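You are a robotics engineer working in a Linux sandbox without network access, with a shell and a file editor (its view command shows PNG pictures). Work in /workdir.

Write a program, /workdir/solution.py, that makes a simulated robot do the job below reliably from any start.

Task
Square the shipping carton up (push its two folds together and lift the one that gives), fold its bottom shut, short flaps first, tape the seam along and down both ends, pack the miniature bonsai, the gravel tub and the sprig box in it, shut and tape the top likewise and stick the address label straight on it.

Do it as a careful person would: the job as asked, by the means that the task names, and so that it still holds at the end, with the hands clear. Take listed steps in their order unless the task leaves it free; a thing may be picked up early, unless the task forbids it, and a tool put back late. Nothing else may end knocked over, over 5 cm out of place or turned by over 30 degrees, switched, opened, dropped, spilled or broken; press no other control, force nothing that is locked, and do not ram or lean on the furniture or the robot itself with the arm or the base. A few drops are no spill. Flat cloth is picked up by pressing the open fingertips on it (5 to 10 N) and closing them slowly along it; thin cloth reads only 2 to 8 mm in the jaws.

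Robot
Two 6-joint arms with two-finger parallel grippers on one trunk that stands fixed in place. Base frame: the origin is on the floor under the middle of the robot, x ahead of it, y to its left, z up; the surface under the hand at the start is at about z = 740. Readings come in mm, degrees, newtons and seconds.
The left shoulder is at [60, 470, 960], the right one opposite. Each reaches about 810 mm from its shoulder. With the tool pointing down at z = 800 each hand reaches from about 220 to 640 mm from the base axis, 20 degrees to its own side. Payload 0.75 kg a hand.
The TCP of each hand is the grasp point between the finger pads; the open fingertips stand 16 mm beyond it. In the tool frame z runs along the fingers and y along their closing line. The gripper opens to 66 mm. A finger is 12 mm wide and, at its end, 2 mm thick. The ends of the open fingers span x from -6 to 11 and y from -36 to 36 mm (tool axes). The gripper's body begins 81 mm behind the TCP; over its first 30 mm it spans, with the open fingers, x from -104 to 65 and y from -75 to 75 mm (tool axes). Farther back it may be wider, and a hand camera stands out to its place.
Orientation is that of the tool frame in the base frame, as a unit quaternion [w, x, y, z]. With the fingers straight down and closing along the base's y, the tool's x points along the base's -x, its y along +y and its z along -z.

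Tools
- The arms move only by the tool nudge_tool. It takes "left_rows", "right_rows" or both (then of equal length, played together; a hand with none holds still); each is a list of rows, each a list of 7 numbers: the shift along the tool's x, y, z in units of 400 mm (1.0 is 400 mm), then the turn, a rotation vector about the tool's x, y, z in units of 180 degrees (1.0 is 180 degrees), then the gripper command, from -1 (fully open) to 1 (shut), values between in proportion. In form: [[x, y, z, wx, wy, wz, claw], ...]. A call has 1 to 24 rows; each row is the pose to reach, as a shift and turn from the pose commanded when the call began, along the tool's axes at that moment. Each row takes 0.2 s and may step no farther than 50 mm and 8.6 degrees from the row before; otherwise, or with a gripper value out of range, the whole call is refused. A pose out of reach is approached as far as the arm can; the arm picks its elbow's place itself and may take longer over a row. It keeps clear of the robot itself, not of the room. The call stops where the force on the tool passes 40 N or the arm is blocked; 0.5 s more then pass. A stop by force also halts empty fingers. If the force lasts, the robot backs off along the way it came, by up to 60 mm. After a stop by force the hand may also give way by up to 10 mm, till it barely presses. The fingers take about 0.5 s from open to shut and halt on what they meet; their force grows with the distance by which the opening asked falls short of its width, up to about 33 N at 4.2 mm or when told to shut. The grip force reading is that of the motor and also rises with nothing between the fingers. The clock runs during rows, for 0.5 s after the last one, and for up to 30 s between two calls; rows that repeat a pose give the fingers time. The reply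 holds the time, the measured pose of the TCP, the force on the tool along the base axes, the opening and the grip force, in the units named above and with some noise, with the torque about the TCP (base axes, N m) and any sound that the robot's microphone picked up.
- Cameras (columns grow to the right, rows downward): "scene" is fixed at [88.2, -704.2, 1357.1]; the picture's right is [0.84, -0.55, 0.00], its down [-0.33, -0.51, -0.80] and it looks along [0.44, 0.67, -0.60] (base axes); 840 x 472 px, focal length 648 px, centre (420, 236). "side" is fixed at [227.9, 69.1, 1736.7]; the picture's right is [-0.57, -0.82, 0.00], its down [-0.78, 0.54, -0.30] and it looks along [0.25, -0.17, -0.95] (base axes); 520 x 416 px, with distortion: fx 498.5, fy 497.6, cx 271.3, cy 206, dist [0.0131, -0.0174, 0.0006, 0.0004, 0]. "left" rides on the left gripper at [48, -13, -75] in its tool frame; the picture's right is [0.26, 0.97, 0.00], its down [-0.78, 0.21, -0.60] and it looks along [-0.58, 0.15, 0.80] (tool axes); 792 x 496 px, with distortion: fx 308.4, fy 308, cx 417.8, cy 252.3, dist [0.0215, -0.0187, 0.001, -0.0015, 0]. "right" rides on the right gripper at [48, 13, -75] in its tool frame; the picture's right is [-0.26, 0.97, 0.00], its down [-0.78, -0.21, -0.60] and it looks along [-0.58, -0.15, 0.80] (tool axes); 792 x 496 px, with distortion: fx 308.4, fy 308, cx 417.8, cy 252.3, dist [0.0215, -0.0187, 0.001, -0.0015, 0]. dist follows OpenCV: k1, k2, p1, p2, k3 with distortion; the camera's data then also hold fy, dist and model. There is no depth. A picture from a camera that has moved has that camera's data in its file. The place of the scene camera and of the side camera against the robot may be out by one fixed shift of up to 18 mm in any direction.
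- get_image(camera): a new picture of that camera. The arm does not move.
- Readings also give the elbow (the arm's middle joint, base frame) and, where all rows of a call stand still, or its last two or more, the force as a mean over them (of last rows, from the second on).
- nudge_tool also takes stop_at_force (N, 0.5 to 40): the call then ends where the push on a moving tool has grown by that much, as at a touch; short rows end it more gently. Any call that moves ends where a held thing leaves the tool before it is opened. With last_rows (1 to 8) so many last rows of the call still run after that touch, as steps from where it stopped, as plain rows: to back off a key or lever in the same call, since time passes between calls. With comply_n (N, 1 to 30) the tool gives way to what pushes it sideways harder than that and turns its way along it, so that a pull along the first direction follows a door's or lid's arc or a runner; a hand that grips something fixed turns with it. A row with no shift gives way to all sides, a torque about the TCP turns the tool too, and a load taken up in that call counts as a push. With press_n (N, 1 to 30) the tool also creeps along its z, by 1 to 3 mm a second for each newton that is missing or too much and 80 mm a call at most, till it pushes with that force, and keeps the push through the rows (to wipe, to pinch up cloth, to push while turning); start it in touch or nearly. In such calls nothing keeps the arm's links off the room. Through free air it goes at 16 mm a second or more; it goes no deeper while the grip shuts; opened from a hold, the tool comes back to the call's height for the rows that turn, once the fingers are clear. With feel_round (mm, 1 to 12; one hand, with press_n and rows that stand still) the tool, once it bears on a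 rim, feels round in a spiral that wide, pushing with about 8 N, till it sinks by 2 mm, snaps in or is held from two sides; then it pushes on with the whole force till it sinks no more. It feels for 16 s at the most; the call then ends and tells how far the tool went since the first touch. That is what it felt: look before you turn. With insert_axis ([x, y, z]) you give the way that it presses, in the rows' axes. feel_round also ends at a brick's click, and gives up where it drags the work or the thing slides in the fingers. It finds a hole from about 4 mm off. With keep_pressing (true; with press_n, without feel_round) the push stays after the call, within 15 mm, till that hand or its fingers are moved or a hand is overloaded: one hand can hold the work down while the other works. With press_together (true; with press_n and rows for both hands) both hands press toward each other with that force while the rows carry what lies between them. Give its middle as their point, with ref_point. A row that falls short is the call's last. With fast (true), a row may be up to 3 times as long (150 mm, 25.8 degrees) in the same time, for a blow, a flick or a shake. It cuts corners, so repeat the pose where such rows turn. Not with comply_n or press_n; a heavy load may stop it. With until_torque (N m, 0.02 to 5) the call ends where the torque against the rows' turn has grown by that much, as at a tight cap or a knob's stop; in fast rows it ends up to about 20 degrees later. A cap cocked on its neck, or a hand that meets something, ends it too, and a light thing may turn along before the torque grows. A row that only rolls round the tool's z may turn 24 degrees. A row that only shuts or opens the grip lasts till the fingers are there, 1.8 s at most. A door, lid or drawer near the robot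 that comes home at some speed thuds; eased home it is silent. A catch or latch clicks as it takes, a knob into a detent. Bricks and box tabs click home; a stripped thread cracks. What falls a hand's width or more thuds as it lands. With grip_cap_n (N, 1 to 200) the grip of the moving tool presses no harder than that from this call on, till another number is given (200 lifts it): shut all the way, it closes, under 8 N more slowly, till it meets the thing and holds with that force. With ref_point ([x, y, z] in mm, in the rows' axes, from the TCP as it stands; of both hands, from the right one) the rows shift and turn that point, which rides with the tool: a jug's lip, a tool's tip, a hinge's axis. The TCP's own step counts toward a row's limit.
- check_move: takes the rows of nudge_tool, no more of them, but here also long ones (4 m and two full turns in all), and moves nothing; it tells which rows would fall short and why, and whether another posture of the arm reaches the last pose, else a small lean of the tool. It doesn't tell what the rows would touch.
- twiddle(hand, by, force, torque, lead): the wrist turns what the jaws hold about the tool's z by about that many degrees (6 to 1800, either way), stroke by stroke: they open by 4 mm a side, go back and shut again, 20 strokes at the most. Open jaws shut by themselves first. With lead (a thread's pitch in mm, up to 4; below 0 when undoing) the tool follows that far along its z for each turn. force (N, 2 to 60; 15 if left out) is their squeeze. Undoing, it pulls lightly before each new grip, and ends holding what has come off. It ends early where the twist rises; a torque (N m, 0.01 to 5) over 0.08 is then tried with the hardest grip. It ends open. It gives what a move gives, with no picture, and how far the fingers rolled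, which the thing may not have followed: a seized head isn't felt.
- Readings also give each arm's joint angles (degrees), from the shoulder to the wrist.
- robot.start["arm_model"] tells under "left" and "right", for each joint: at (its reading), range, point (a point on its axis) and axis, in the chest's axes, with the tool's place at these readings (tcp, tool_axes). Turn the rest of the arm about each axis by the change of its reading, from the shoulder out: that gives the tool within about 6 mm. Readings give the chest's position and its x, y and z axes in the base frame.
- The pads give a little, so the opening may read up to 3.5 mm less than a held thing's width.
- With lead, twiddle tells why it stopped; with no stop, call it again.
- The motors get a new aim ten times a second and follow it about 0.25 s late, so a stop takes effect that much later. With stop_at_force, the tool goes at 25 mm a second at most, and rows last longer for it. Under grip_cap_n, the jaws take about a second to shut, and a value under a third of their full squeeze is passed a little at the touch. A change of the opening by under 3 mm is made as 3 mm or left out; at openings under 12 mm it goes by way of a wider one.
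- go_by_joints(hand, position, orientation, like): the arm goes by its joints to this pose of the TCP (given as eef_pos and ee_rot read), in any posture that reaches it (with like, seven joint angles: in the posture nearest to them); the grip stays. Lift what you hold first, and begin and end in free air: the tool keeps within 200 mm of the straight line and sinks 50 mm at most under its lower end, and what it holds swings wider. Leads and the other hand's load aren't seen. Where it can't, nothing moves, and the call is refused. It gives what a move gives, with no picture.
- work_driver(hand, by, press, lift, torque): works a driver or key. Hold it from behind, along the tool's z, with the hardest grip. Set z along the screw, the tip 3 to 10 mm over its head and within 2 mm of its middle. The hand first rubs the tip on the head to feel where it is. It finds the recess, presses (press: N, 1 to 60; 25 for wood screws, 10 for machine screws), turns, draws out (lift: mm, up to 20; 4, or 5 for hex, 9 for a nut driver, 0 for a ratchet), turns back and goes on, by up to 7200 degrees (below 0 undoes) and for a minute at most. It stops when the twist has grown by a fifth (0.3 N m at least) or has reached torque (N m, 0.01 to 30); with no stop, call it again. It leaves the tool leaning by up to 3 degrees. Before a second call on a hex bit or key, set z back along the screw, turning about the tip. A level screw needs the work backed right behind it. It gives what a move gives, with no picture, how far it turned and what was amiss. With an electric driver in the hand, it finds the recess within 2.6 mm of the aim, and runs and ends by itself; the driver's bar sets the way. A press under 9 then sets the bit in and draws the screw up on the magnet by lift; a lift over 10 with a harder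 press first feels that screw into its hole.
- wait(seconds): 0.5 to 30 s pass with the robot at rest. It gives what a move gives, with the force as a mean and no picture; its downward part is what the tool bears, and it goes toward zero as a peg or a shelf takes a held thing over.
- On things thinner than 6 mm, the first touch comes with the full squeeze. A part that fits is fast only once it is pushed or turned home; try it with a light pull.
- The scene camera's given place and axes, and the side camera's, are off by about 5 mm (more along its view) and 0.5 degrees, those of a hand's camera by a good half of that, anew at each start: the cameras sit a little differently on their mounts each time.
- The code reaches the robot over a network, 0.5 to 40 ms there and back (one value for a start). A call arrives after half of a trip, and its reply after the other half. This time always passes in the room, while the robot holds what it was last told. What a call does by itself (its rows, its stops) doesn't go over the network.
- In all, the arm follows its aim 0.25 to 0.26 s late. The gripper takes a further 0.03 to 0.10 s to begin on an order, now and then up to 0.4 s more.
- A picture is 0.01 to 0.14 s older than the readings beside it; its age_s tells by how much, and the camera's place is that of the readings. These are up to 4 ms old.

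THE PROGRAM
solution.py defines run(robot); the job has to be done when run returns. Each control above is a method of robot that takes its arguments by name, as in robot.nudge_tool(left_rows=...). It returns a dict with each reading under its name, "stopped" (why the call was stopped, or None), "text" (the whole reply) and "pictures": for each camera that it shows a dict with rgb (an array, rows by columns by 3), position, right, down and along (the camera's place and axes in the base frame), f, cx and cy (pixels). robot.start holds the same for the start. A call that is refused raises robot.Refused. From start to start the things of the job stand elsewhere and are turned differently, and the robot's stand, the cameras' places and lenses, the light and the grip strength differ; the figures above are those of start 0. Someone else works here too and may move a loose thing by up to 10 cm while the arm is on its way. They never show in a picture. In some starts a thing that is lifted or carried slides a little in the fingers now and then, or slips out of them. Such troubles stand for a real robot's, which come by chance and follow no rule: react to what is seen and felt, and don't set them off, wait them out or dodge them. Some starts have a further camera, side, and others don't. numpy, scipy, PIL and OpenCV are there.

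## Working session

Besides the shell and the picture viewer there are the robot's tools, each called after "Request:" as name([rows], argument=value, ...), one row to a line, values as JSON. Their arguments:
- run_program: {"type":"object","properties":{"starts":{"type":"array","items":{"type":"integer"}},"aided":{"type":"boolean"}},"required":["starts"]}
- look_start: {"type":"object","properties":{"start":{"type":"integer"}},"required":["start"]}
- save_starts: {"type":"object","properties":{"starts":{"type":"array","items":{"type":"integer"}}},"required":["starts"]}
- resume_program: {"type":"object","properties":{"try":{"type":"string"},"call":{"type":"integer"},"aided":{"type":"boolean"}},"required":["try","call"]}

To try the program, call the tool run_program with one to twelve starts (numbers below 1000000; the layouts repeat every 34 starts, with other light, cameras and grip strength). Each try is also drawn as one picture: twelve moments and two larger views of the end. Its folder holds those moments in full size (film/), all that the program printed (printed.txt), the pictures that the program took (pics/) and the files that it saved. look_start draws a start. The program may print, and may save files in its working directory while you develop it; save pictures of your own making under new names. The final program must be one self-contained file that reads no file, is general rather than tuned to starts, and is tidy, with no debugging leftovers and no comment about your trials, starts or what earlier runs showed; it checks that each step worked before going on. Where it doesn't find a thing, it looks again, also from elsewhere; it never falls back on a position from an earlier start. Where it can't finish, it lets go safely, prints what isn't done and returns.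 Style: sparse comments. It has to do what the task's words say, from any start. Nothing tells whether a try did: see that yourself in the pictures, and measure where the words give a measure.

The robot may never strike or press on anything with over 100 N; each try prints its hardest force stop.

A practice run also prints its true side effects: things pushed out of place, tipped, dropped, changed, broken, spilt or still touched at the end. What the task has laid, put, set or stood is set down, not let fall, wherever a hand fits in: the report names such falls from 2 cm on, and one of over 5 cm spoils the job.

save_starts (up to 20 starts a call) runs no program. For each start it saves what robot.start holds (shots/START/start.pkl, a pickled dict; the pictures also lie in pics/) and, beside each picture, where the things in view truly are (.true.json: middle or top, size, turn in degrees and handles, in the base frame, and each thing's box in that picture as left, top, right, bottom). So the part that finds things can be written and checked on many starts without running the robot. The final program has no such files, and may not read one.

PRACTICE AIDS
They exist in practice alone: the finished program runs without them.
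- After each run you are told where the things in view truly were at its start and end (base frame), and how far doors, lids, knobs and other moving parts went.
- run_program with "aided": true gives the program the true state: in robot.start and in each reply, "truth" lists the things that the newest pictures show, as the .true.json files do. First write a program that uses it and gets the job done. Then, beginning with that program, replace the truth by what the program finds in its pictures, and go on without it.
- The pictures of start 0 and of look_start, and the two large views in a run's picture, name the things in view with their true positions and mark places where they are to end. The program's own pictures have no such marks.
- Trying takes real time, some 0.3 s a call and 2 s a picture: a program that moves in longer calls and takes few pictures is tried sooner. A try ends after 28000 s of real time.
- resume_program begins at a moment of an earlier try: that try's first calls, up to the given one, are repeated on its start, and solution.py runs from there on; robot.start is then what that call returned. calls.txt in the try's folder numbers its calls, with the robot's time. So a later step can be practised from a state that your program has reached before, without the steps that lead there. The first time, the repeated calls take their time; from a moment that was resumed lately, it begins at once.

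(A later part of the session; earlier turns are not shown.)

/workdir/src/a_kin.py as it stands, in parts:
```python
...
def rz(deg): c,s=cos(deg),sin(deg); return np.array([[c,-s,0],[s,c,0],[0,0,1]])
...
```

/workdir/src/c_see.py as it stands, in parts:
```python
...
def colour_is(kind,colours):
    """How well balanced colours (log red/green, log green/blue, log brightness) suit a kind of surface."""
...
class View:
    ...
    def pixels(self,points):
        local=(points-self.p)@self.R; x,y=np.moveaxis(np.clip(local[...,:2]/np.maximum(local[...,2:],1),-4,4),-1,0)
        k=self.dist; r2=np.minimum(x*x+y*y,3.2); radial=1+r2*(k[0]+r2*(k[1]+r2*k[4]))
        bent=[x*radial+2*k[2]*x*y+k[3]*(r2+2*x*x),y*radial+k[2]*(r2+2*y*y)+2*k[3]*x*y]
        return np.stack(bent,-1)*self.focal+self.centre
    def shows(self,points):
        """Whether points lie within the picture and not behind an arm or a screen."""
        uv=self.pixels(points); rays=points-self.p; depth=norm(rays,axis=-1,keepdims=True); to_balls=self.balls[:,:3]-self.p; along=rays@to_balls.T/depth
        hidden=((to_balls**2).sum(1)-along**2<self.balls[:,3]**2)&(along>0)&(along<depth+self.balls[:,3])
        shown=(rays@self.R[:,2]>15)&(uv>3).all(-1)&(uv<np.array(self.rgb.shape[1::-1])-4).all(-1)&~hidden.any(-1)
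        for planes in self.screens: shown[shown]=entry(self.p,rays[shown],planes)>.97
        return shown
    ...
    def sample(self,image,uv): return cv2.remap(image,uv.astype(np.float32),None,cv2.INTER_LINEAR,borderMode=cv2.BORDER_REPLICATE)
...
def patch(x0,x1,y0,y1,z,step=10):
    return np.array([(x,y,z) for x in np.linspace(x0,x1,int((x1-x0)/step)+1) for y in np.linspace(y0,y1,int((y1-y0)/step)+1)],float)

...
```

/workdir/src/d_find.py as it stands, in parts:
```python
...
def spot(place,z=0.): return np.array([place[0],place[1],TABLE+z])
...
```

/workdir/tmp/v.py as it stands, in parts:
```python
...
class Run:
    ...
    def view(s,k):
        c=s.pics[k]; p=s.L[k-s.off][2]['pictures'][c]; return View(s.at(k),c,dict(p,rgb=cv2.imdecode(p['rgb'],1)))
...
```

```bash
cd /workdir && cat src/i_tape.py src/j_turn.py src/k_pack.py
```

```text
#: Taping
ROLLER=np.array([144,-50,0.])
GUN_GRIP=np.array([-42,-17,2,46,0,0.])
GUN_BALLS=np.array([(-130,-17,0,20),(-90,-17,0,20),(41,10,0,62),(100,-20,0,35),(140,-40,0,32)],float)
GUN_FLEX=4.9
ON_TOP=Carton.TOP+12
ON_END=125.5
def tool_on_gun(grip):
    """The tool's pose in the gun's axes, from the grip's position, pitch, roll and yaw."""
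    return grip[:3],rz(grip[5])@rx(grip[4])@orient(0,grip[3],180)
def gun_at(pose,grip): (p,R),(q,Q)=pose,tool_on_gun(grip); return p-R@Q.T@q,R@Q.T
def gun_pose(carton,grip,u,z,swing,v=0.):
    """The tool's pose with the roller at a point and the gun swung about the roller's axis."""
    ahead,side=carton.d*cos(swing)-UP*sin(swing),carton.d*sin(swing)+UP*cos(swing); G=np.stack([ahead,side,cross(ahead,side)],1); p,R=tool_on_gun(grip)
    return carton.at(u,v,z)+G@(p-ROLLER),G@R
STROKE_MOVE=Move('right',lambda carton,_:[gun_pose(carton,GUN_GRIP,*key) for key in((150,92,130),(142,12,141),(103,ON_TOP,124),(-10,ON_TOP,90),(-104,ON_TOP,54),(-130,ON_TOP,34),(-126,10,32))],skip=('tape gun',))
def gun_grasp(place,style,up=0.):
    p,R=tool_on_gun(np.array([-42,-17,2,*style,0]))
    return spot(place,29+up)+rz(place[2])@p,rz(place[2])@R
def gun_style(rig,place):
    styles=sorted(product(range(50,86,5),(0,-6,6,-12,12)),key=lambda style:style[0]+1.5*abs(style[1]))
    return easiest(rig,'right',lambda style:[gun_grasp(place,style,up) for up in(150,60,0)],styles,50,('tape gun','table'),2)[1]
def take_gun(rig):
    right=rig['right']
    for _ in range(4):
        place=rig.places['tape gun']; style=gun_style(rig,place)
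        go(rig,'right',[gun_grasp(place,style,up) for up in(80,0,150)],50); rig.settle('right',tolerance=2,tries=1)
        if not locate(rig,rig.look('right','scene'),'tape gun',place): find(rig,'tape gun',('right',))
        elif norm(rig.places['tape gun']-place)<15: break
    else: raise Trouble('the tape gun does not stay in one place')
    place=rig.places['tape gun']; DBG('gun',place,style,TRUE('tape gun')); rig.move('right',*gun_grasp(place,style,35)); rig.settle('right'); rig.move('right',*gun_grasp(place,style),step=12); rig.settle('right'); rig.grip(['right'],0,5)
    DBG('opening',right.opening)
    if not 10<right.opening<30: raise Trouble('the tape gun was missed')
    p,R=tool_on_gun(GUN_GRIP); right.hold('tape gun',np.c_[(GUN_BALLS[:,:3]-p)@R,GUN_BALLS[:,3]]); rig.gun=GUN_GRIP; del rig.things['tape gun']
    if rig.gun_home is None: rig.gun_home=place
    right.exert(UP*3); rig.move('right',*gun_grasp(place,style,150),step=15)
def put_gun(rig):
    """Lays the tape gun down where it was taken from, unless it lies there."""
    right=rig['right']; place=rig.gun_home
    if place is None: return
    if not right.held: take_gun(rig)
    style=gun_style(rig,place); rig.travel('right',gun_grasp(place,style,150),None,[gun_grasp(place,style)]); right.exert(UP*3); rig.move('right',*gun_grasp(place,style,30),step=15); rig.settle('right')
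    right.exert(); rig.move('right',*gun_grasp(place,style,-2),step=8); rig.grip(['right'],46); right.hold(None); note(rig,'tape gun',place); rig.move('right',*gun_grasp(place,style,80))
    if not locate(rig,rig.look('right','scene'),'tape gun',place): find(rig,'tape gun',('right',))
    off=rig.places['tape gun']-place; DBG('gun back',off,TRUE('tape gun'))
    if norm(off[:2])>28 or abs(off[2])>15: raise Trouble('the tape gun is not back in its place')
    rig.gun_home=None
class Stroke:
    """Leads the gun's roller through keys: u, z, the gun's swing, and the push along u and z."""
    def __init__(self,rig,key): self.rig,self.key=rig,key; self.trim=self.torque=self.seen_under=np.zeros(3); rig.heard=''
    @property
    def rips(self): return self.rig.heard.count('rip')
    @property
    def flex(self): return spin((self.torque-self.seen_under)*GUN_FLEX)
    @property
    def roller(self):
        carton=self.rig.carton; p,R=self.rig['right'].pose; centre,axes=gun_at((p,self.flex.T@R),self.rig.gun)
        return (centre+axes@ROLLER-carton.mid)@rz(carton.head)
    def look(self):
        """Sees how the gun sits in the fingers, which give under the push."""
        rig=self.rig; pose=rig['right'].pose; parts=[(kind,prism-UP*29) for kind,prism in THINGS['tape gun'].parts]
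        view,=rig.look('right'); view.balls=view.balls[:0]
        grip,share,_=fit([view],lambda grip:placed(parts,*gun_at(pose,grip)),rig.gun*[1,1,1,1,0,1],(3,2,2,8,.3,4),(60,40,20,10,5,4),4.)
        if rig['right'].opening<10 or share<.35: raise Trouble('the tape gun does not sit in the hand')
        rig.gun,self.seen_under=grip,self.torque; DBG(self.key,'rol',self.roller,'grip',grip,share*100,'trim',self.trim,'rips',self.rips,'snap'*('snap' in rig.heard))
    def through(self,*keys,step=7.):
        rig=self.rig; carton,right=rig.carton,rig['right']; keys=np.array([self.key,*keys],float); self.key=keys[-1]; steps=np.abs(np.diff(keys,axis=0))
        rows=np.r_[0,np.cumsum(np.max([norm(steps[:,:2],axis=1)/step,steps[:,2]/4,norm(steps[:,3:],axis=1)/4.1],0)+1e-6)]; marks=np.linspace(0,rows[-1],int(rows[-1])+2)[1:]
        for u,z,swing,along,upward in zip(*(np.interp(marks,rows,column) for column in keys.T)):
            p,R=gun_pose(carton,rig.gun,u,z,swing); force=carton.d*along+UP*upward; self.torque=cross(carton.at(u,0,z)-p,force)/1000; free=[along==0,True,upward==0]
            right.exert(force+UP*3,self.torque); rig.play({'right':[(p+rz(carton.head)@(self.trim*free),self.flex@R)]})
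            self.trim=np.clip(self.trim+.4*([u,0,z]-self.roller),-8,8)*free
            if norm(right.miss)>26: raise Trouble('the tape gun is stuck')
    def land(self,way,target,outward,normal):
        """The strip must go on right behind an edge, so the roller is set down there with care. Tells whether it did."""
        before=self.rips; swing=way[-1][2]; outward,normal=np.array(outward),np.array(normal)
        for inward in(0,6):
            point=target-outward*inward; self.through(*way,(*(point+normal*9),swing,0,0)); self.look(); self.through((*(point+normal*3),swing,0,0))
            for out,push in((0,2),(0,4),(0,6),(0,8),(3,8),(6,8),(9,8)):
                self.through((*(point+outward*out),swing,*-normal*push)); self.look()
                if (self.roller[::2]-point)@normal<-9: break
                if self.rips>before: return True
        return False
def tape_first_end(stroke):
    stroke.look(); stroke.through((ON_END,12,141,0,0),(ON_END,12,141,-8,0)); stroke.look(); stroke.through((ON_END,44,131,-8,0),step=5); stroke.look()
    stroke.through((128,54,129,0,0)); return stroke.rips>=2
def tape_seam(rig,stroke):
    """Half way along, the left hand makes room and only steadies the carton."""
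    before=stroke.rips; carton,left=rig.carton,rig['left']
    if not stroke.land([(133,ON_TOP+10,124,0,0)],(99,ON_TOP),(1,0),(0,1)): return False
    stroke.through((88,ON_TOP,121,0,-8),step=4); stroke.look(); stroke.through((-10,ON_TOP,91,0,-8),step=5)
    if stroke.rips<before+5: return False
    left.exert(); rig.shift('left',UP*14,step=8); rig.move('left',*press_pose(carton,*ASIDE,15),step=20); rig.move('left',*press_pose(carton,*ASIDE,2)); rig.settle('left')
    left.exert(-UP*10); rig.move('left',*press_pose(carton,*ASIDE))
    for u,swing in((-70,67),(-91,58),(-100,55)): stroke.look(); stroke.through((u,ON_TOP,swing,0,-8),step=5)
    stroke.through((-103,ON_TOP+3,38,0,0)); return stroke.rips>=before+11
def tape_last_end(rig,stroke):
    """Tipping the gun at the bottom brings its blade to the tape."""
    before=stroke.rips; left=rig['left']; left.exert(-UP*10-rig.carton.d*3); rig.play({'left':[left.aim]})
    if not stroke.land([(-134,ON_TOP+5,33,0,0)],(-ON_END,44),(0,1),(-1,0)): return False
    stroke.through((-ON_END,32,32,8,0),step=4); stroke.look(); stroke.through((-ON_END,12,32,8,0),step=5); stroke.look(); laid=stroke.rips>=before+2 and 'snap' not in rig.heard
    stroke.through((-ON_END,12,56,7,0)); stroke.look(); stroke.through((-142,20,55,0,0),step=30); return laid
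def lay_tape(rig):
    """One strip: up the right end, along the seam and down the left end."""
    carton,left,right=rig.carton,rig['left'],rig['right']; stroke=Stroke(rig,(142,12,141,0,0))
    rig.travel('right',gun_pose(carton,rig.gun,150,95,130),None,STROKE_MOVE.path(carton,())); right.exert(UP*3); stroke.look()
    rig.move('right',*gun_pose(carton,rig.gun,142,12,141),step=20); rig.settle('right',most=3)
    try:
        if not(tape_first_end(stroke) and tape_seam(rig,stroke) and tape_last_end(rig,stroke)): raise Trouble('the tape did not take')
    finally:
        u,_,swing=stroke.key[:3]
        if right.held:
            right.exert(UP*3)
            for key in((u+8*np.sign(u),ON_TOP+50,max(swing,60)),(150,ON_TOP+110,110)): rig.play({'right':right.toward(*gun_pose(carton,rig.gun,*key))})
        rig.withdraw(left=UP*70-left.aim[1][:,2]*30); left.hold(None)
    if track(rig,('left',),('front','back')).front<80: raise Trouble('the tape does not hold the flaps')

#: Turning the carton over
DIAGONAL=34.7
def cage_pose(hand,centre,head,angle,roll):
    """An open hand round one upright edge of the carton, which is turned by an angle about its level diagonal."""
    toward=-level(head)*SIDE[hand]; M=spin(-level(head)*angle); R=M@orient(bearing(toward),22*cos(angle),roll)
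    return by_tip(centre-toward*111.8-M@cross(UP,toward)*9.9-R[:,0]*6*np.clip(R[:,0]@toward*5,-1,1),R)
def turning(carton,goal,hand,roll):
    start,end=carton.at(0,0,-11),goal.at(0,0,11); first,last=carton.head-DIAGONAL,goal.head+DIAGONAL
    path=[cage_pose(hand,start+UP*z,first,0,roll) for z in(0,15,30,50)]
    for t in np.linspace(0,1,31)[1:]: path.append(cage_pose(hand,spot(start+(end-start)*t,171+30*sin(180*t)-25*t*t),first+(last-first)*t,180*t,roll))
    return path+[cage_pose(hand,end+UP*z,last,180,roll) for z in(55,35,20,10,4,0)]
def drawn_back(pose,hand,head,back): return pose[0]+level(head)*SIDE[hand]*back,pose[1]
def turn_move(hand,start=None,goal=None):
    """A hand's part in the turn, for the carton as its start or else as its goal."""
    def path(carton,roll):
        first,last=start or carton,goal or carton; poses=turning(first,last,hand,roll)
        return [drawn_back(poses[0],hand,first.head-DIAGONAL,45),*poses[::3],above(drawn_back(poses[-1],hand,last.head+DIAGONAL,55),25)]
    return Move(hand,path,(180,0),56)
UPRIGHT=Carton(385,5,-95,closed_below=True)
def turn_over(rig):
    """Holds the carton by two opposite upright edges and turns it onto its taped bottom."""
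    if rig.carton.closed_below: return
    later=packing_place(rig); goal=station(rig,[*(turn_move(hand,start=rig.carton) for hand in HANDS),*(splay_move(hand,later) for hand in HANDS)],UPRIGHT,range(340,446,15),range(-100,51,15),range(-110,-79,5))
    carton,*rolls=approach(rig,*(turn_move(hand,goal=goal) for hand in HANDS)); paths={hand:turning(carton,goal,hand,roll) for hand,roll in zip(HANDS,rolls)}
    rig.move_both({h:drawn_back(paths[h][0],h,carton.head-DIAGONAL,5) for h in HANDS},15); rig.settle(*HANDS)
    for start,end in((0,1),(1,4),(4,14),(14,24),(24,34),(34,40)):
        across=unit(paths['right'][end-1][0]-paths['left'][end-1][0])
        for hand in HANDS: rig[hand].exert(UP*.6-across*SIDE[hand]*6); rig[hand].held='carton'
        rig.play({h:paths[h][start:end]*(1 if start else 3) for h in HANDS}); DBG_LOOK(end)
    for hand in HANDS: rig[hand].exert(); rig[hand].held=None
    rig.move_both({h:above(drawn_back(paths[h][-1],h,goal.head+DIAGONAL,55),25) for h in HANDS},12); expect(rig,goal); track(rig)

#: Packing
SLOTS={'sprig box':(-62,0,7.5),'gravel tub':(79,180,7.5),'bonsai':(12,180,3.5)}
SPLAYED={'left':'back','right':'front'}
def splay_pose(carton,hand,style,angle,back=0.):
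    """A hand pinching the top edge of a long flap."""
    lean,roll=style; upward=UP*cos(angle)-carton.wall(SPLAYED[hand])[1]*sin(angle); along=-SIDE[hand]*carton.d
    return carton.flap(SPLAYED[hand],angle,66+back,0,np.interp(lean,[35,55],[20,45])*SIDE[hand]),frame(along*sin(lean)-upward*cos(lean),cross(upward,along))@rz(roll)
def splay_move(hand,goal=None):
    def path(carton,style):
        first=getattr(carton,SPLAYED[hand]); last=carton.toward(goal or carton,1)
        return [splay_pose(carton,hand,style,first,35),splay_pose(carton,hand,style,first),*(splay_pose(last,hand,style,angle) for angle in(first,-22,-45))]
    return Move(hand,path,list(product((55,45,35),(0,180))),44)
def in_carton(carton,name,place,style,u):
    """An item's place in the carton, with the heading that spares the wrist a long turn."""
    head=place[2]+bearing(carton.mid-shoulder('left'))-bearing(spot(place)-shoulder('left'))
    return np.array([*carton.at(u,0,0)[:2],head+wrap(carton.head+SLOTS[name][1]-style[0]-head)])
def lowering(carton,name,place,style):
    """From over the rim to the carton's floor, passing clear of the end walls."""
    u,_,floor=SLOTS[name]; clear=np.clip(u,-52,68)
    return [above(grasp_pose(in_carton(carton,name,place,style,u),style),z) for u,z in((min(clear,20),200),(clear,130),(clear,floor+14),(u,floor+4),(u,floor))]
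def packing(carton,name,place,style):
    over=in_carton(carton,name,place,style,np.clip(SLOTS[name][0],-52,20))
    return [*(above(grasp_pose(place,style),z) for z in(0,100)),*carrying(place,over,style,200)]
def pack_move(rig,name,place):
    def path(carton,style): return [grasp_pose(place,style,95),*packing(carton,name,place,style)[::2],*lowering(carton,name,place,style)[:3]]
    return Move('left',path,grasp_styles('left',name,place,True),66,(name,))
def packing_place(rig):
    splayed=Carton(375,25,-80,closed_below=True).but(front=-20,back=-20)
    return station(rig,[*(pack_move(rig,name,rig.places[name]) for name in ITEMS if name in rig.things),*map(splay_move,HANDS),*FLAP_MOVES],splayed,range(345,466,15),range(-20,101,15),range(-100,-64,5))
def splay(rig):
    """Carries the carton to where it is packed and bends its long flaps outward, to let the gripper in."""
    goal=packing_place(rig); within_reach(rig,[splay_move(hand,goal) for hand in HANDS],packing_place); carton,*styles=approach(rig,*(splay_move(hand,goal) for hand in HANDS)); goal=carton.toward(goal.but(shear=carton.shear),1)
    def poses(state,t=0.,back=0.): return {h:splay_pose(state,h,style,getattr(carton,SPLAYED[h])*(1-t)-45*t,back) for h,style in zip(HANDS,styles)}
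    def follow(steps): rig.play({h:[step[h] for step in steps] for h in HANDS})
    rig.move_both(poses(carton,0,30)); rig.settle(*HANDS); rig.move_both(poses(carton),15); rig.settle(*HANDS); pinch(rig,HANDS)
    follow([poses(carton.toward(goal,t)) for t in np.linspace(0,1,int(apart(carton,goal)/12)+2)[1:]])
    for hand in HANDS: out=goal.wall(SPLAYED[hand])[1]; rig[hand].exert(out*3-UP*2,cross(UP,out)*.35)
    follow([poses(goal,t) for t in np.linspace(0,1,10)[1:]]); rig.wait(5); DBG_LOOK('splayed')
    for hand in HANDS: rig[hand].exert(); rig[hand].held=None
    follow([poses(goal,t) for t in np.linspace(1,.45,6)[1:]]); rig.grip(HANDS,24,3); rig.move_both(poses(goal,.45,50),15); expect(rig,goal.but(front=-20,back=-20))
    rest(rig,'right'); carton=track(rig,loose=('front','back'))
    if max(carton.front,carton.back)>-10: raise Trouble('the long flaps do not stay out')
def is_packed(rig,name):
    """Whether the item's colour is seen inside the carton."""
    carton=rig.carton; points=np.array([[carton.at(u,v,-20) for u in range(-100,101,5)] for v in range(-65,66,5)])
    def seen(views): return any((view.past(carton).votes(THINGS[name].marks[0][0],points)[0]>0).sum()>25 for view in views)
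    return seen(rig.look('left')) or seen(look_at(rig,'left',carton.mid,distances=(330,400),downs=(88,78)))
def pack(rig,name):
    within_reach(rig,[pack_move(rig,name,rig.places[name])],packing_place); style,=take(rig,'left',name,lambda place:pack_move(rig,name,place).best(rig,rig.carton)[1:]); place=rig.places[name]
    path=packing(rig.carton,name,place,style); rig.move('left',*path[2],step=20); rig.play({'left':path[3:]}); rig.settle('left',tolerance=2,tries=2)
    carton=track(rig,('right',)); path=lowering(carton,name,place,style); rig.move('left',*path[0]); rig.move('left',*path[1],step=20); rig.settle('left'); DBG_LOOK('in',of=name,cam='left')
    rig.move('left',*path[2],step=10); rig.settle('left'); DBG_LOOK('low',of=name,cam='left'); set_down(rig,'left',path[4]); DBG(MISS('left'))
    rig.move('left',*path[2]); rig.move('left',*path[1],step=25); rig.move('left',*path[0],step=25); DBG_LOOK('out',inside=name,cam='left')
    if not is_packed(rig,name): raise Trouble(f'the {name} is not in the carton')
    rig.packed.append(name)
def pack_all(rig):
    for name in ITEMS:
        if name not in rig.packed: pack(rig,name)
```

```bash
cd /workdir && cat src/l_label.py src/y_run.py; cat bd; cat dev/hook.py
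```

```text
#: Labelling
LABEL_V=-22.
def peel_pose(place,roll,back=0.,up=0.):
    """The left hand at the label's free end, one finger under it."""
    return by_tip(spot(place,75+up)-level(place[2]+90)*(44+back),orient(place[2]+90,20,roll))
def peeling(place,roll): return [peel_pose(place,roll,*at) for at in((60,0),(0,0),(10,8),(25,25),(45,45),(70,70),(100,110))]
def lay_pose(carton,roll,height,back=0.):
    """The left hand on the arc that lays the hanging label down, far end first."""
    return by_tip(carton.at(55-np.sqrt(101**2-min(height,54)**2)-back,LABEL_V,carton.TOP+height),orient(carton.head,20,roll))
def dab_pose(carton,roll,u,up=0.): return by_tip(carton.at(u,LABEL_V,carton.TOP+2+up),orient(carton.head+180,72,roll))
LABEL_MOVES=[Move('left',lambda carton,roll:[lay_pose(carton,roll,*at) for at in((110,0),(6,0),(9,60))],(-90,)),
 Move('right',lambda carton,roll:[dab_pose(carton,roll,*at) for at in((100,75),(48,0),(-48,0))],(0,180),30)]
def peel_label(rig):
    for _ in range(4):
        place=rig.places['label']; go(rig,'left',peeling(place,-90),36); rig.settle('left',tolerance=2,tries=1)
        if not locate(rig,rig.look('left','scene'),'label',place): find(rig,'label')
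        elif norm(rig.places['label']-place)<15: break
    else: raise Trouble('the label does not stay in one place')
    place=rig.places['label']; DBG(place,TRUE('label')); rig.move('left',*peel_pose(place,-90,28),step=12); rig.settle('left'); rig.move('left',*peel_pose(place,-90),step=8); rig.settle('left'); rig.grip(['left'],0)
    rig['left'].hold('label',(0,0,50,45),(0,20,90,45)); DBG_LOOK('grip',of='label',cam='left')
    for pose in peeling(place,-90)[2:]: rig.move('left',*pose,step=5)
    DBG_LOOK('peeled',of='label',cam='left')
def holds_label(rig):
    """Whether the label is seen to hang from the left hand's fingers."""
    p,R=rig['left'].pose; way=orient(bearing(R[:,2]),35)[:,2]
    points=np.array([[p+R[:,2]*TIP+way*ahead+R[:,0]*across for ahead in range(15,76,5)] for across in range(-28,29,4)])
    votes,known=np.sum([view.votes('white',points) for view in rig.look('right','scene')],(0,2,3)); DBG('hanging',votes,known)
    return votes>-.4*known
def dab(rig,roll,u):
    carton,right=rig.carton,rig['right']; right.exert(); rig.move('right',*dab_pose(carton,roll,u,14)); rig.settle('right',tolerance=2,tries=1)
    right.exert(-UP*5); rig.move('right',*dab_pose(carton,roll,u),step=5)
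def stick_label(rig):
    """Lays the label on the carton with the left hand and presses it on with the right."""
    left=rig['left']
    if rig.label_laid: _,other=approach(rig,LABEL_MOVES[1])
    else:
        if not left.held: peel_label(rig)
        carton,roll,other=approach(rig,*LABEL_MOVES); DBG_LOOK('over',inside='label',cam='right')
        if not holds_label(rig): left.hold(None); raise Trouble('the label is not in the hand')
        rig.move('left',*lay_pose(carton,roll,68)); rig.settle('left')
        for height in(50,35,20,6): rig.move('left',*lay_pose(carton,roll,height),step=4); rig.settle('left',tries=1)
        dab(rig,other,46); rig.label_laid=True; left.hold(None); rig.withdraw(right=UP*14); dab(rig,other,5)
        rig.move('left',*lay_pose(carton,roll,9),12); rig.grip(['left'],12); rig.move('left',*lay_pose(carton,roll,9,60),step=5); rig.move('left',*lay_pose(carton,roll,80,110))
    for u in(-25,-48): rig.withdraw(right=UP*14); dab(rig,other,u)
    rig.withdraw(right=UP*90); check_label(rig)
def check_label(rig):
    carton=rig.carton; views=look_at(rig,'right',carton.at(0,LABEL_V,carton.TOP),distances=(240,300)); carton=track(rig)
    def label(x): return placed([('white',brick((-58,-38.3,0),(58,38.3,.5)))],carton.at(x[0],x[1],carton.TOP),rz(carton.head+x[2]))
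    (u,v,askew),share,_=fit(views+rig.look('scene'),label,(0,LABEL_V,0),(20,20,10),(40,20,10,5,4)); DBG('label',u,v,askew,share*100,INSIDE('label'))
    if share<.5 or abs(askew)>8: raise Trouble('the label is not seen to lie straight on the carton')

#: The job
def taping_place(rig):
    later=LABEL_MOVES if rig.carton.closed_below else[turn_move(hand,goal=UPRIGHT) for hand in HANDS]
    return station(rig,[carry_move(rig.carton),HOLD_MOVE,STROKE_MOVE,*later],rig.carton.but(x=375,y=-165,head=-50,shear=90),range(345,466,15),range(-210,-104,15),range(-65,-34,5))
def fold_flaps(rig):
    """Folds the short flaps in, then the long ones, and brings the carton to where it is taped."""
    if rig.carton.back<BENT:
        if not rig.carton.closed_below and abs(rig.carton.shear-90)>8: square(rig)
        within_reach(rig,FLAP_MOVES,packing_place if rig.carton.closed_below else shear_bench); fold_short_flaps(rig); crease(rig,'back')
        rig['right'].hold(None); rig.withdraw(right=UP*60+rig.carton.d*25); rest(rig,'right'); expect(rig,rig.carton.but(right=85)); track(rig)
    if rig.carton.front<BENT: crease(rig,'front',taping_place(rig))
def tape(rig):
    fold_flaps(rig); within_reach(rig,(HOLD_MOVE,STROKE_MOVE),taping_place); hold_shut(rig); take_gun(rig); lay_tape(rig)
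def finish(rig):
    for hand in HANDS: rest(rig,hand)
def let_go(rig):
    """Frees the hands from the carton, draws them clear and puts back what they hold."""
    top=max(origin[2]+(centres+halves)[:,2].max() for name,(origin,_,centres,halves) in rig.things.items() if name!='leaflet')
    for hand,arm in rig.arms.items():
        arm.exert(); arm.goal=None
        if arm.held=='carton': arm.hold(None)
    for hand in HANDS:
        with suppress(Trouble): rig[hand].held or rig.grip([hand],max(rig[hand].gap,46))
    for shift in(lambda arm:UP*12-arm.pose[1][:,2]*45*(not arm.held),lambda arm:UP*np.clip(top+70-arm.pose[0][2],0,250)):
        for hand,arm in rig.arms.items():
            with suppress(Trouble): rig.withdraw(**{hand:shift(arm)})
    for hand,arm in rig.arms.items():
        with suppress(Trouble):
            if arm.held in ITEMS: put_back(rig,hand)
            if arm.held=='tape gun': put_gun(rig)
            rest(rig,hand)
def recover(rig):
    """After a failed step: clears the hands, then looks at the carton and for whatever has slipped out."""
    let_go(rig)
    if rig.carton is None: return
    review(rig)
    for name in THINGS:
        if name in rig.things or name in rig.packed or name in(arm.held for arm in rig.arms.values()): continue
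        if name in ITEMS and rig.carton.closed_below and is_packed(rig,name): rig.packed.append(name)
        else: find(rig,name)
STEPS=(('find the things',survey),('make room for the carton',make_room),('open the carton',open_tube),('stand it up',stand_up),('square it',square),
 ('fold the bottom flaps',fold_flaps),('tape the bottom',tape),('put the tape gun back',put_gun),('turn the carton over',turn_over),('spread the top flaps',splay),('pack the items',pack_all),
 ('fold the top flaps',fold_flaps),('tape the top',tape),('put the tape gun back again',put_gun),('stick the label on',stick_label),('move the hands clear',finish))
ATTEMPTS=5
def run(robot):
    rig=Rig(robot)
    for number,(name,step) in enumerate(STEPS):
        if DBG_SKIP(rig,number): continue
        for attempt in range(ATTEMPTS):
            try:
                if attempt: recover(rig)
                step(rig); break
            except Exception as trouble: print(f'Trouble in the step "{name}": {trouble}'); DBG_TRACE()
        else:
            with suppress(Exception): let_go(rig)
            print('Not done:',', '.join(name for name,_ in STEPS[number:-1])); return
    print('The carton is packed, taped and labelled.')
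#!/usr/bin/env python3
# bd [last step] [run first-step]   builds the dev solution
import sys,glob,pickle,base64,os
os.chdir('/workdir'); a=sys.argv[1:]; last=int(a[0]) if a else 99; st=''; off=first=0
if len(a)>1:
    d=sorted(glob.glob(f'runs/{a[1]}*'))[0]; first=int(a[2]); off,raw=pickle.load(open(d+'/state.pkl','rb'))[first]; st=base64.b64encode(raw).decode(); print('resume',os.path.basename(d),'call',off)
src=''.join(open(x).read() for x in sorted(glob.glob('src/[a-y]_*.py')))+f'\nSTATE={st!r}; OFFSET={off}; FIRST={first}; LAST={last}\n'+open('dev/hook.py').read()
compile(src,'solution.py','exec'); open('solution.py','w').write(src)

# ---- dev hooks ----
import sys,pickle,io,base64,traceback
class Log:
    def __init__(s,robot): s.r=robot; s.start=dict(robot.start,pictures={h:dict(position=[0,0,0],right=[1,0,0],down=[0,1,0],along=[0,0,1]) for h in HANDS}) if STATE else robot.start; s.Refused=robot.Refused; s.log=[('start',{},robot.start)]; s.truth={}; s.take(robot.start)
    def take(s,r):
        if 'truth' in r: s.now={t['name'].replace('shipping carton ','').replace('shipping ',''):t for t in r['truth']}; s.truth.update(s.now)
    def __getattr__(s,n):
        def f(**kw):
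            r=getattr(s.r,n)(**kw); s.take(r); s.log.append((n,kw,dict(r,pictures={c:dict(p,rgb=cv2.imencode('.jpg',p['rgb'],[1,96])[1]) for c,p in r.get('pictures',{}).items()}))); return r
        return f
    now={}
class Pk(pickle.Pickler):
    def persistent_id(s,o):
        if isinstance(o,type) and o.__module__==Rig.__module__: return o.__name__
        if isinstance(o,Log): return 'ROBOT'
class Un(pickle.Unpickler):
    def persistent_load(s,n): return globals()[n]
SNAP={}; ROBOT=None; RIG=None
def ncall(): return OFFSET+len(ROBOT.log)-1
def fmt(x):
    if isinstance(x,Carton): return '<%.0f,%.0f,%.1f s%.1f%s %s>'%(x.x,x.y,x.head,x.shear,'L'*x.lying+'B'*x.closed_below,fmt(np.array([x.left,x.right,x.front,x.back])))
    if isinstance(x,dict): return ' '.join(f'{k}={fmt(v)}' for k,v in x.items())
    if isinstance(x,(np.ndarray,list,tuple)): return ','.join(fmt(v) for v in x)
    if isinstance(x,(float,np.floating)): return ('%.1f'%x).replace('-0.0','0').replace('.0','') if abs(x)<20 else '%.0f'%x
    return str(x)
def DBG(*a): print(ncall(),*map(fmt,a))
def DBG_TRACE(): print(*[l.strip().split(', ')[-1][3:]+':'+l.split('line ')[1].split(',')[0] for l in traceback.format_exc().split('\n') if l.strip().startswith('File')][1:])
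def TRUE(name='carton'):
    T=ROBOT.now
    if name!='carton':
        t=next((t for n,t in T.items() if name in n and 'feeder' not in n),None); return '|T '+(fmt(t['centre'])+' y%.0f t%s'%(t['yaw'],t.get('tilt')) if t else '-')
    c=T.get('carton'); k=T.get('back wall'); o='|T '
    if c: o+=fmt((np.array(c['centre'][:2])+k['centre'][:2])/2 if k and c['centre'][2]>760 else c['centre'][:2])+' y%.0f t%s '%(c['yaw'],c['tilt'])
    return o+' '.join(''.join(w[0] if w!='back' else 'k' for w in n.split()[:2])+'%.0f'%T[n]['now'] for n in sorted(T) if 'now' in T[n] and abs(T[n]['now'])>=1 and n not in('back wall','right wall') and('wall' in n or 'flap' in n) and not(n.split()[1]=='bottom' and 'left top flap' in T and RIG.carton and RIG.carton.closed_below))
def MISS(*hands): return ' '.join(h[0]+':'+fmt(RIG[h].miss) for h in hands or HANDS)
def DBG_SKIP(rig,number):
    global RIG; RIG=rig
    if number<FIRST: return True
    if number==FIRST and STATE:
        vars(rig).update(vars(Un(io.BytesIO(base64.b64decode(STATE))).load()))
    f=io.BytesIO(); Pk(f).dump(rig); SNAP[number]=(ncall(),f.getvalue())
    if number>LAST: raise SystemExit
    print(f'== {number} {STEPS[number][0]} #{ncall()}')
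real_run=run
def run(robot):
    global ROBOT
    old=sys.stdout; sys.stdout=open('out.txt','w'); ROBOT=Log(robot)
    try:
        real_run(ROBOT); f=io.BytesIO(); Pk(f).dump(RIG); SNAP.setdefault(len(STEPS),(ncall(),f.getvalue()))
    except SystemExit: pass
    except Exception: print(traceback.format_exc(limit=-3))
    finally:
        n,kw,r=ROBOT.log[0]; ROBOT.log[0]=(n,kw,dict(r,pictures={c:dict(p,rgb=cv2.imencode('.jpg',p['rgb'],[1,96])[1]) for c,p in r.get('pictures',{}).items()}))
        pickle.dump(ROBOT.log,open('log.pkl','wb')); pickle.dump(SNAP,open('state.pkl','wb')); print('end',ncall(),ROBOT.log[-1][2].get('t')); sys.stdout.close(); sys.stdout=old
def DBG_LOOK(*a,cam='scene',of=None,inside=None): ROBOT.get_image(camera=cam); DBG(*a,MISS(),INSIDE(inside) if inside else TRUE(of or 'carton'))
def INSIDE(name):
    T=ROBOT.truth; t=next((t for n,t in T.items() if name in n and 'feeder' not in n),None); c,k=T['carton'],T['back wall']; mid=(np.array(c['centre'])+k['centre'])/2; d=RIG.carton.head+wrap(c['yaw']-RIG.carton.head,180)
    return '|uvz '+fmt((np.array(t['centre'])-mid)@rz(d))+' y%.0f t%s'%(wrap(t['yaw']-d,90),t.get('tilt'))+('' if any(name in n for n in ROBOT.now) else ' OLD')
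```

```bash
cd /workdir && ls runs | tail -12; ./out 091_start8 '' 220 | head -50; cat tmp/v.py; python3 tmp/v.py 091_start8 4 400 3 47 50 52 54 56 58 59 61 62
```

```text
090_start1
090_start2
090_start3
090_start4
090_start5
090_start7
091_start1
091_start2
091_start3
091_start4
091_start7
091_start8
# runs/091_start8
== 0 find the things #0
48 share 93 <426,-168,-90.6 s2.0L 0,0,0,0> |T 420,-168 y-91 t0 lw2
56 leaflet=846,-163,-101 tape gun=612,-569,10 label=537,197,-62 sprig box=428,232,-81 gravel tub=316,-4.9,0 bonsai=503,26,0 0,306
== 1 make room for the carton #56
59 not found sprig box 448,157,50 0.5 448,157,50 0 3,3,3 |T 422,232,757 y98 t0
62 not found sprig box 508,102,10 0 508,102,10 0 1.1,1.1,1.4 |T 422,232,757 y98 t0
65 not found sprig box 558,312,-90 -5.5 558,312,-90 0 0.6,0.7,0.6 |T 422,232,757 y98 t0
68 not found sprig box 730,520,-20 0 730,520,-20 0 10,10,8 |T 422,232,757 y98 t0
74 not found sprig box 448,156,50 0.3 448,156,50 0 3,3,3 |T 422,232,757 y98 t0
77 not found sprig box 518,106,20 0 518,106,20 0 1.1,1,1.3 |T 422,232,757 y98 t0
80 not found sprig box 563,321,-90 -1.1 563,321,-90 0 0.6,0.7,0.6 |T 422,232,757 y98 t0
83 not found sprig box 615,490,30 0 615,490,30 0 10,10,8 |T 422,232,757 y98 t0
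90 not found sprig box 418,141,10 0 418,141,10 0 3,3,3 |T 422,232,757 y98 t0
93 not found sprig box 503,101,10 0 503,101,10 0 1.3,1,1.2 |T 422,232,757 y98 t0
99 not found sprig box 458,156,60 0.4 458,156,60 0 3,3,3 |T 422,232,757 y98 t0
102 not found sprig box 503,101,10 0 503,101,10 0 1.1,0.9,1.2 |T 422,232,757 y98 t0
105 not found sprig box 558,316,-90 -5.6 558,316,-90 0 0.6,0.6,0.6 |T 422,232,757 y98 t0
108 not found sprig box 675,500,30 0 675,500,30 0 10,10,8 |T 422,232,757 y98 t0
Trouble in the step "make room for the carton": the sprig box does not stay in one place
make_room:778 take:742
124 review <425,-168,-90.7 s2.0L 0,0,0,0> 97 |T 420,-168 y-91 t0 lw2
127 track 3 <425,-168,-90.7 s2.0L 0,0,0,0> 96 0.8 |T 420,-168 y-91 t0 lw2
130 not found sprig box 463,156,70 0.4 463,156,70 0 3,3,3 |T 422,232,757 y98 t0
133 not found sprig box 508,101,20 0 508,101,20 0 1.1,0.9,1.3 |T 422,232,757 y98 t0
136 not found sprig box 563,316,-90 -1.6 563,316,-90 0 0.6,0.6,0.6 |T 422,232,757 y98 t0
139 not found sprig box 750,530,-30 0 750,530,-30 0 10,10,8 |T 422,232,757 y98 t0
145 not found sprig box 448,156,50 0.4 448,156,50 0 3,3,3 |T 422,232,757 y98 t0
148 not found sprig box 513,101,0 0 513,101,0 0 1.1,1,1.3 |T 422,232,757 y98 t0
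151 not found sprig box 558,316,-90 -4.5 558,316,-90 0 0.6,0.7,0.6 |T 422,232,757 y98 t0
154 not found sprig box 655,520,80 0 655,520,80 0 10,10,8 |T 422,232,757 y98 t0
160 not found sprig box 463,156,70 0.4 463,156,70 0 3,3,3 |T 422,232,757 y98 t0
163 not found sprig box 518,106,20 0 518,106,20 0 1.2,0.9,1.2 |T 422,232,757 y98 t0
166 not found sprig box 558,311,-90 -5.6 558,311,-90 0 0.6,0.6,0.6 |T 422,232,757 y98 t0
169 not found sprig box 730,525,-10 0 730,525,-10 0 10,10,8 |T 422,232,757 y98 t0
175 not found sprig box 378,131,20 0 378,131,20 0 3,3,3 |T 422,232,757 y98 t0
178 not found sprig box 508,106,10 0 508,106,10 0 1.1,0.9,1.2 |T 422,232,757 y98 t0
181 not found sprig box 558,316,-90 -6.2 558,316,-90 0 0.6,0.6,0.6 |T 422,232,757 y98 t0
184 not found sprig box 730,525,-10 0 730,525,-10 0 10,10,8 |T 422,232,757 y98 t0
Trouble in the step "make room for the carton": the sprig box does not stay in one place
make_room:778 take:742
200 review <425,-168,-90.6 s1.9L 0,0,0,0> 98 |T 420,-168 y-91 t0 lw2
203 track 3 <425,-168,-90.6 s1.9L 0,0,0,0> 95 0.8 |T 420,-168 y-91 t0 lw2
206 not found sprig box 463,156,70 0.4 463,156,70 0 3,3,3 |T 422,232,757 y98 t0
209 not found sprig box 503,101,10 0 503,101,10 0 1.1,0.8,1.1 |T 422,232,757 y98 t0
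215 not found sprig box 463,156,70 0.2 463,156,70 0 3,3,3 |T 422,232,757 y98 t0
218 not found sprig box 498,101,10 0 498,101,10 0 1.1,0.9,1.2 |T 422,232,757 y98 t0
221 not found sprig box 558,311,-90 -5 558,311,-90 0 0.6,0.6,0.6 |T 422,232,757 y98 t0
224 not found sprig box 755,525,20 0 755,525,20 0 10,10,8 |T 422,232,757 y98 t0
231 not found sprig box 463,156,70 0.4 463,156,70 0 3,3,3 |T 422,232,757 y98 t0
import sys; sys.path.insert(0,'/workdir/dev'); from off import *
import io
def state(run,n):
    class Un(pickle.Unpickler):
        def persistent_load(s,n): return None if n=='ROBOT' else globals()[n]
    return Un(io.BytesIO(pickle.load(open(rundir(run)+'/state.pkl','rb'))[n][1])).load()
class Run:
    "R=Run(name); R.view(call) -> View (R.rig's arms stand as at that call); R.T(call) -> truth; R.pics = {call: cam}"
    def __init__(s,run):
        s.name=run; s.S=pickle.load(open(rundir(run)+'/state.pkl','rb')); s.rig=state(run,max(s.S)); s.off=s.S[min(s.S)][0]; s.L=pickle.load(open(rundir(run)+'/log.pkl','rb'))
        s.pics={i+s.off:kw['camera'] for i,(n,kw,r) in enumerate(s.L) if n=='get_image'}; s.out=open(rundir(run)+'/out.txt').read().split('\n')
    def reading(s,k): return next(r for n,kw,r in s.L[k-s.off::-1] if 'left_eef_pos' in r)
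    def at(s,k):
        for a in s.rig.arms.values(): a.update(s.reading(k))
        return s.rig
    def view(s,k):
        c=s.pics[k]; p=s.L[k-s.off][2]['pictures'][c]; return View(s.at(k),c,dict(p,rgb=cv2.imdecode(p['rgb'],1)))
    def T(s,k): return names(s.L[k-s.off][2])
    def snap(s,k): return state(s.name,max(n for n,(c,_) in s.S.items() if c<=k))
def pic(v,gain=1): return np.clip(v.rgb*gain,0,255).astype(np.uint8)[...,::-1].copy()
if __name__=='__main__':
    # v.py run cols width calls...   |   v.py run a b
    R=Run(sys.argv[1])
    if len(sys.argv)==4: print(*[f'{k}{c[0]}' for k,c in R.pics.items() if int(sys.argv[2])<=k<=int(sys.argv[3])])
    else: mont([pic(R.view(int(k))) for k in sys.argv[4:]],int(sys.argv[2]),int(sys.argv[3]))
```

View /workdir/tmp/m.png

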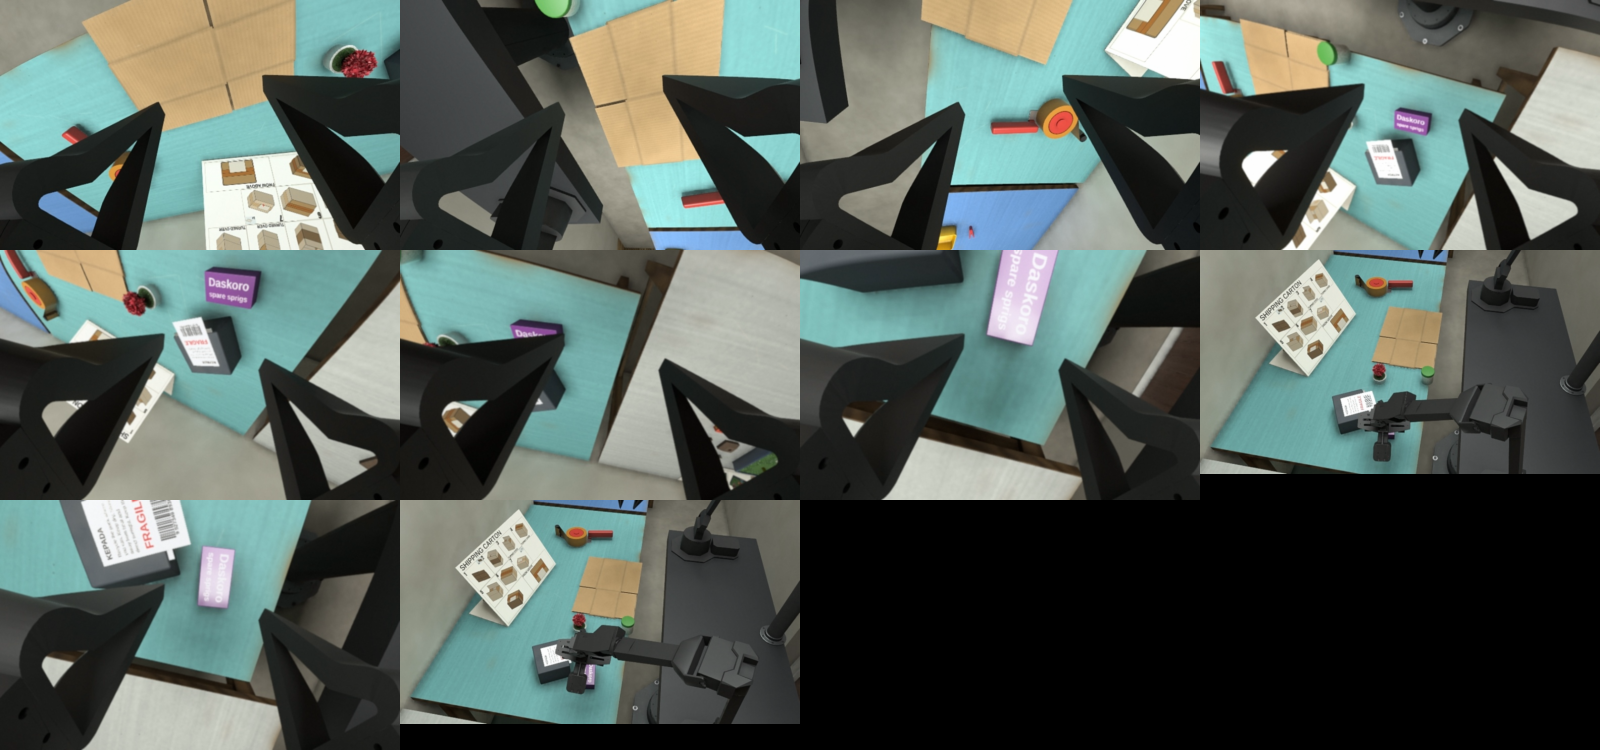

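```bash
cd /workdir/tmp && cat > t1.py <<'E'
from v import *
R=Run('091_start8')
for k in (52,54,58,61,64,67,73):
    if k not in R.pics: continue
    v=R.view(k); 
    pts=(patch(-40,40,-20,20,35,10)@rz(-81).T+spot((428,232)))[None]
    c=v.sample(v.colours,v.pixels(pts))[0]; rgb=v.sample(v.rgb,v.pixels(pts))[0]; s=v.shows(pts)[0]
    if s.sum(): print(k,v.name,s.sum(),np.percentile(c[s],[10,50,90],axis=0).round(2).tolist(),np.median(rgb[s],0),colour_is('purple',c[s]).mean().round(2))
    pts=(patch(-40,40,-55,-40,0,10)@rz(-81).T+spot((428,232)))[None]
    c=v.sample(v.colours,v.pixels(pts))[0]; s=v.shows(pts)[0]
    if s.sum(): print('   table',np.percentile(c[s],[10,50,90],axis=0).round(2).tolist())
print(R.rig.tints)
E
python3 t1.py; cat ../dev/off.py | head -40
```

```text
52 left 45 [[0.15, -0.58, -0.26], [0.47, -0.55, -0.23], [0.51, -0.15, 0.24]] [157.3  93.  170.5] 0.8
   table [[-0.36, 0.02, -0.16], [-0.34, 0.03, -0.1], [-0.33, 0.03, -0.03]]
54 left 45 [[0.14, -0.61, -0.31], [0.47, -0.54, -0.25], [0.54, -0.14, 0.19]] [149.2  92.1 162.4] 0.77
   table [[-0.35, 0.02, -0.18], [-0.34, 0.02, -0.17], [-0.31, 0.03, -0.12]]
58 left 41 [[0.03, -0.15, 0.41], [0.08, -0.09, 0.47], [0.14, -0.04, 0.53]] [233.  215.6 238.2] 0.05
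   table [[-0.35, 0.02, 0.01], [-0.34, 0.03, 0.07], [-0.31, 0.03, 0.15]]
61 left 45 [[0.03, -0.16, 0.21], [0.07, -0.08, 0.4], [0.14, -0.03, 0.47]] [225.7 209.7 229.8] 0.06
   table [[-0.36, 0.02, -0.1], [-0.34, 0.03, -0.03], [-0.31, 0.03, 0.06]]
64 left 45 [[0.13, -0.61, -0.24], [0.46, -0.53, -0.18], [0.53, -0.14, 0.21]] [170.6 105.3 184.7] 0.78
   table [[-0.35, -0.57, -0.24], [-0.33, 0.02, -0.06], [0.52, 0.03, -0.02]]
67 left 13 [[0.21, -0.49, -0.19], [0.29, -0.34, -0.13], [0.43, -0.25, -0.05]] [144.8 106.2 154.4] 0.91
   table [[-0.37, 0.02, -0.22], [-0.35, 0.03, -0.17], [-0.33, 0.03, -0.07]]
73 left 42 [[0.02, -0.16, 0.41], [0.08, -0.09, 0.45], [0.14, -0.01, 0.52]] [241.1 222.8 246. ] 0.06
   table [[-0.35, 0.02, 0.01], [-0.33, 0.03, 0.07], [-0.32, 0.04, 0.14]]
{'scene': (1528, array([-0., -0.])), 'left': (1014, array([-0., -0.])), 'right': (1036, array([-0., -0.]))}
# offline helpers: rebuild Views from logs
import sys,pickle,glob,json,time,os
os.chdir('/workdir')
for f in sorted(glob.glob('src/[a-y]_*.py')): exec(compile(open(f).read(),f,'exec'))
def DBG(*a,**k): pass
np.set_printoptions(suppress=True,linewidth=190,precision=1)
DQ={7:{'left':[.57,-.08,.19,-1.95,.07,-.21],'right':[-1.09,.26,.15,4.09,-1.73,1.7]},1:{'left':[.08,.22,-.36,-.13,.24,3.56],'right':[-.11,-.09,.37,.55,-.93,.25]}}
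def rundir(d): return sorted(glob.glob(f'runs/{d}*'))[0]
def load(d):
    L=[l for l in pickle.load(open(rundir(d)+'/log.pkl','rb')) if l[0]!='note']
    for n,kw,r in L:
        for p in r['pictures'].values(): p['rgb']=cv2.imdecode(p['rgb'],1)
    return L
def shot(s):
    st=pickle.load(open(f'shots/{s}/start.pkl','rb')); T={}
    for f in glob.glob(f'shots/{s}/pics/*.true.json'):
        for t in json.load(open(f))['things']: T[t['name']]=t
    st['truth']=list(T.values()); return st
class Fake:
    def __init__(s,st): s.start=st
def names(r): return {t['name'].replace('shipping carton ','').replace('shipping ',''):t for t in r.get('truth',[])}
def replay(L,rig):
    for i,(n,kw,r) in enumerate(L):
        if 'left_eef_pos' in r:
            for a in rig.arms.values(): a.update(r)
        if n in('get_image','start'):
            for c,p in r['pictures'].items():
                if c!='side': yield i,View(rig,c,p),names(r)
def draw(v,parts,reach=4,step=7.,z=1):
    im=cv2.resize(np.clip(v.rgb,0,255).astype(np.uint8)[...,::-1],None,fx=z,fy=z,interpolation=cv2.INTER_CUBIC)
    for u in outline(v,parts,step)[1]: cv2.circle(im,tuple(int(round((x+.5)*z-.5)) for x in u),1,(0,0,255),-1)
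    for u in edges(v,parts,reach,step)[1]: cv2.circle(im,tuple(int(round((x+.5)*z-.5)) for x in u),1,(0,255,0),-1)
    return im
def mont(ims,cols,w,out='tmp/m.png'):
    o=[cv2.resize(i,(w,int(w*i.shape[0]/i.shape[1])),interpolation=cv2.INTER_AREA if w<i.shape[1] else cv2.INTER_CUBIC) for i in ims]; H=max(i.shape[0] for i in o); o=[np.pad(i,((0,H-i.shape[0]),(0,0),(0,0))) for i in o]
    while len(o)%cols: o.append(o[0]*0)
    cv2.imwrite(out,np.vstack([np.hstack(o[i:i+cols]) for i in range(0,len(o),cols)]))
def crop(v,im,p,r,z=1):
    u=(v.pixels(np.array(p,float))*z).astype(int); im=np.pad(im,((r,r),(r,r),(0,0))); u=np.clip(u,0,[im.shape[1]-2*r,im.shape[0]-2*r]); return im[u[1]:u[1]+2*r,u[0]:u[0]+2*r]
```

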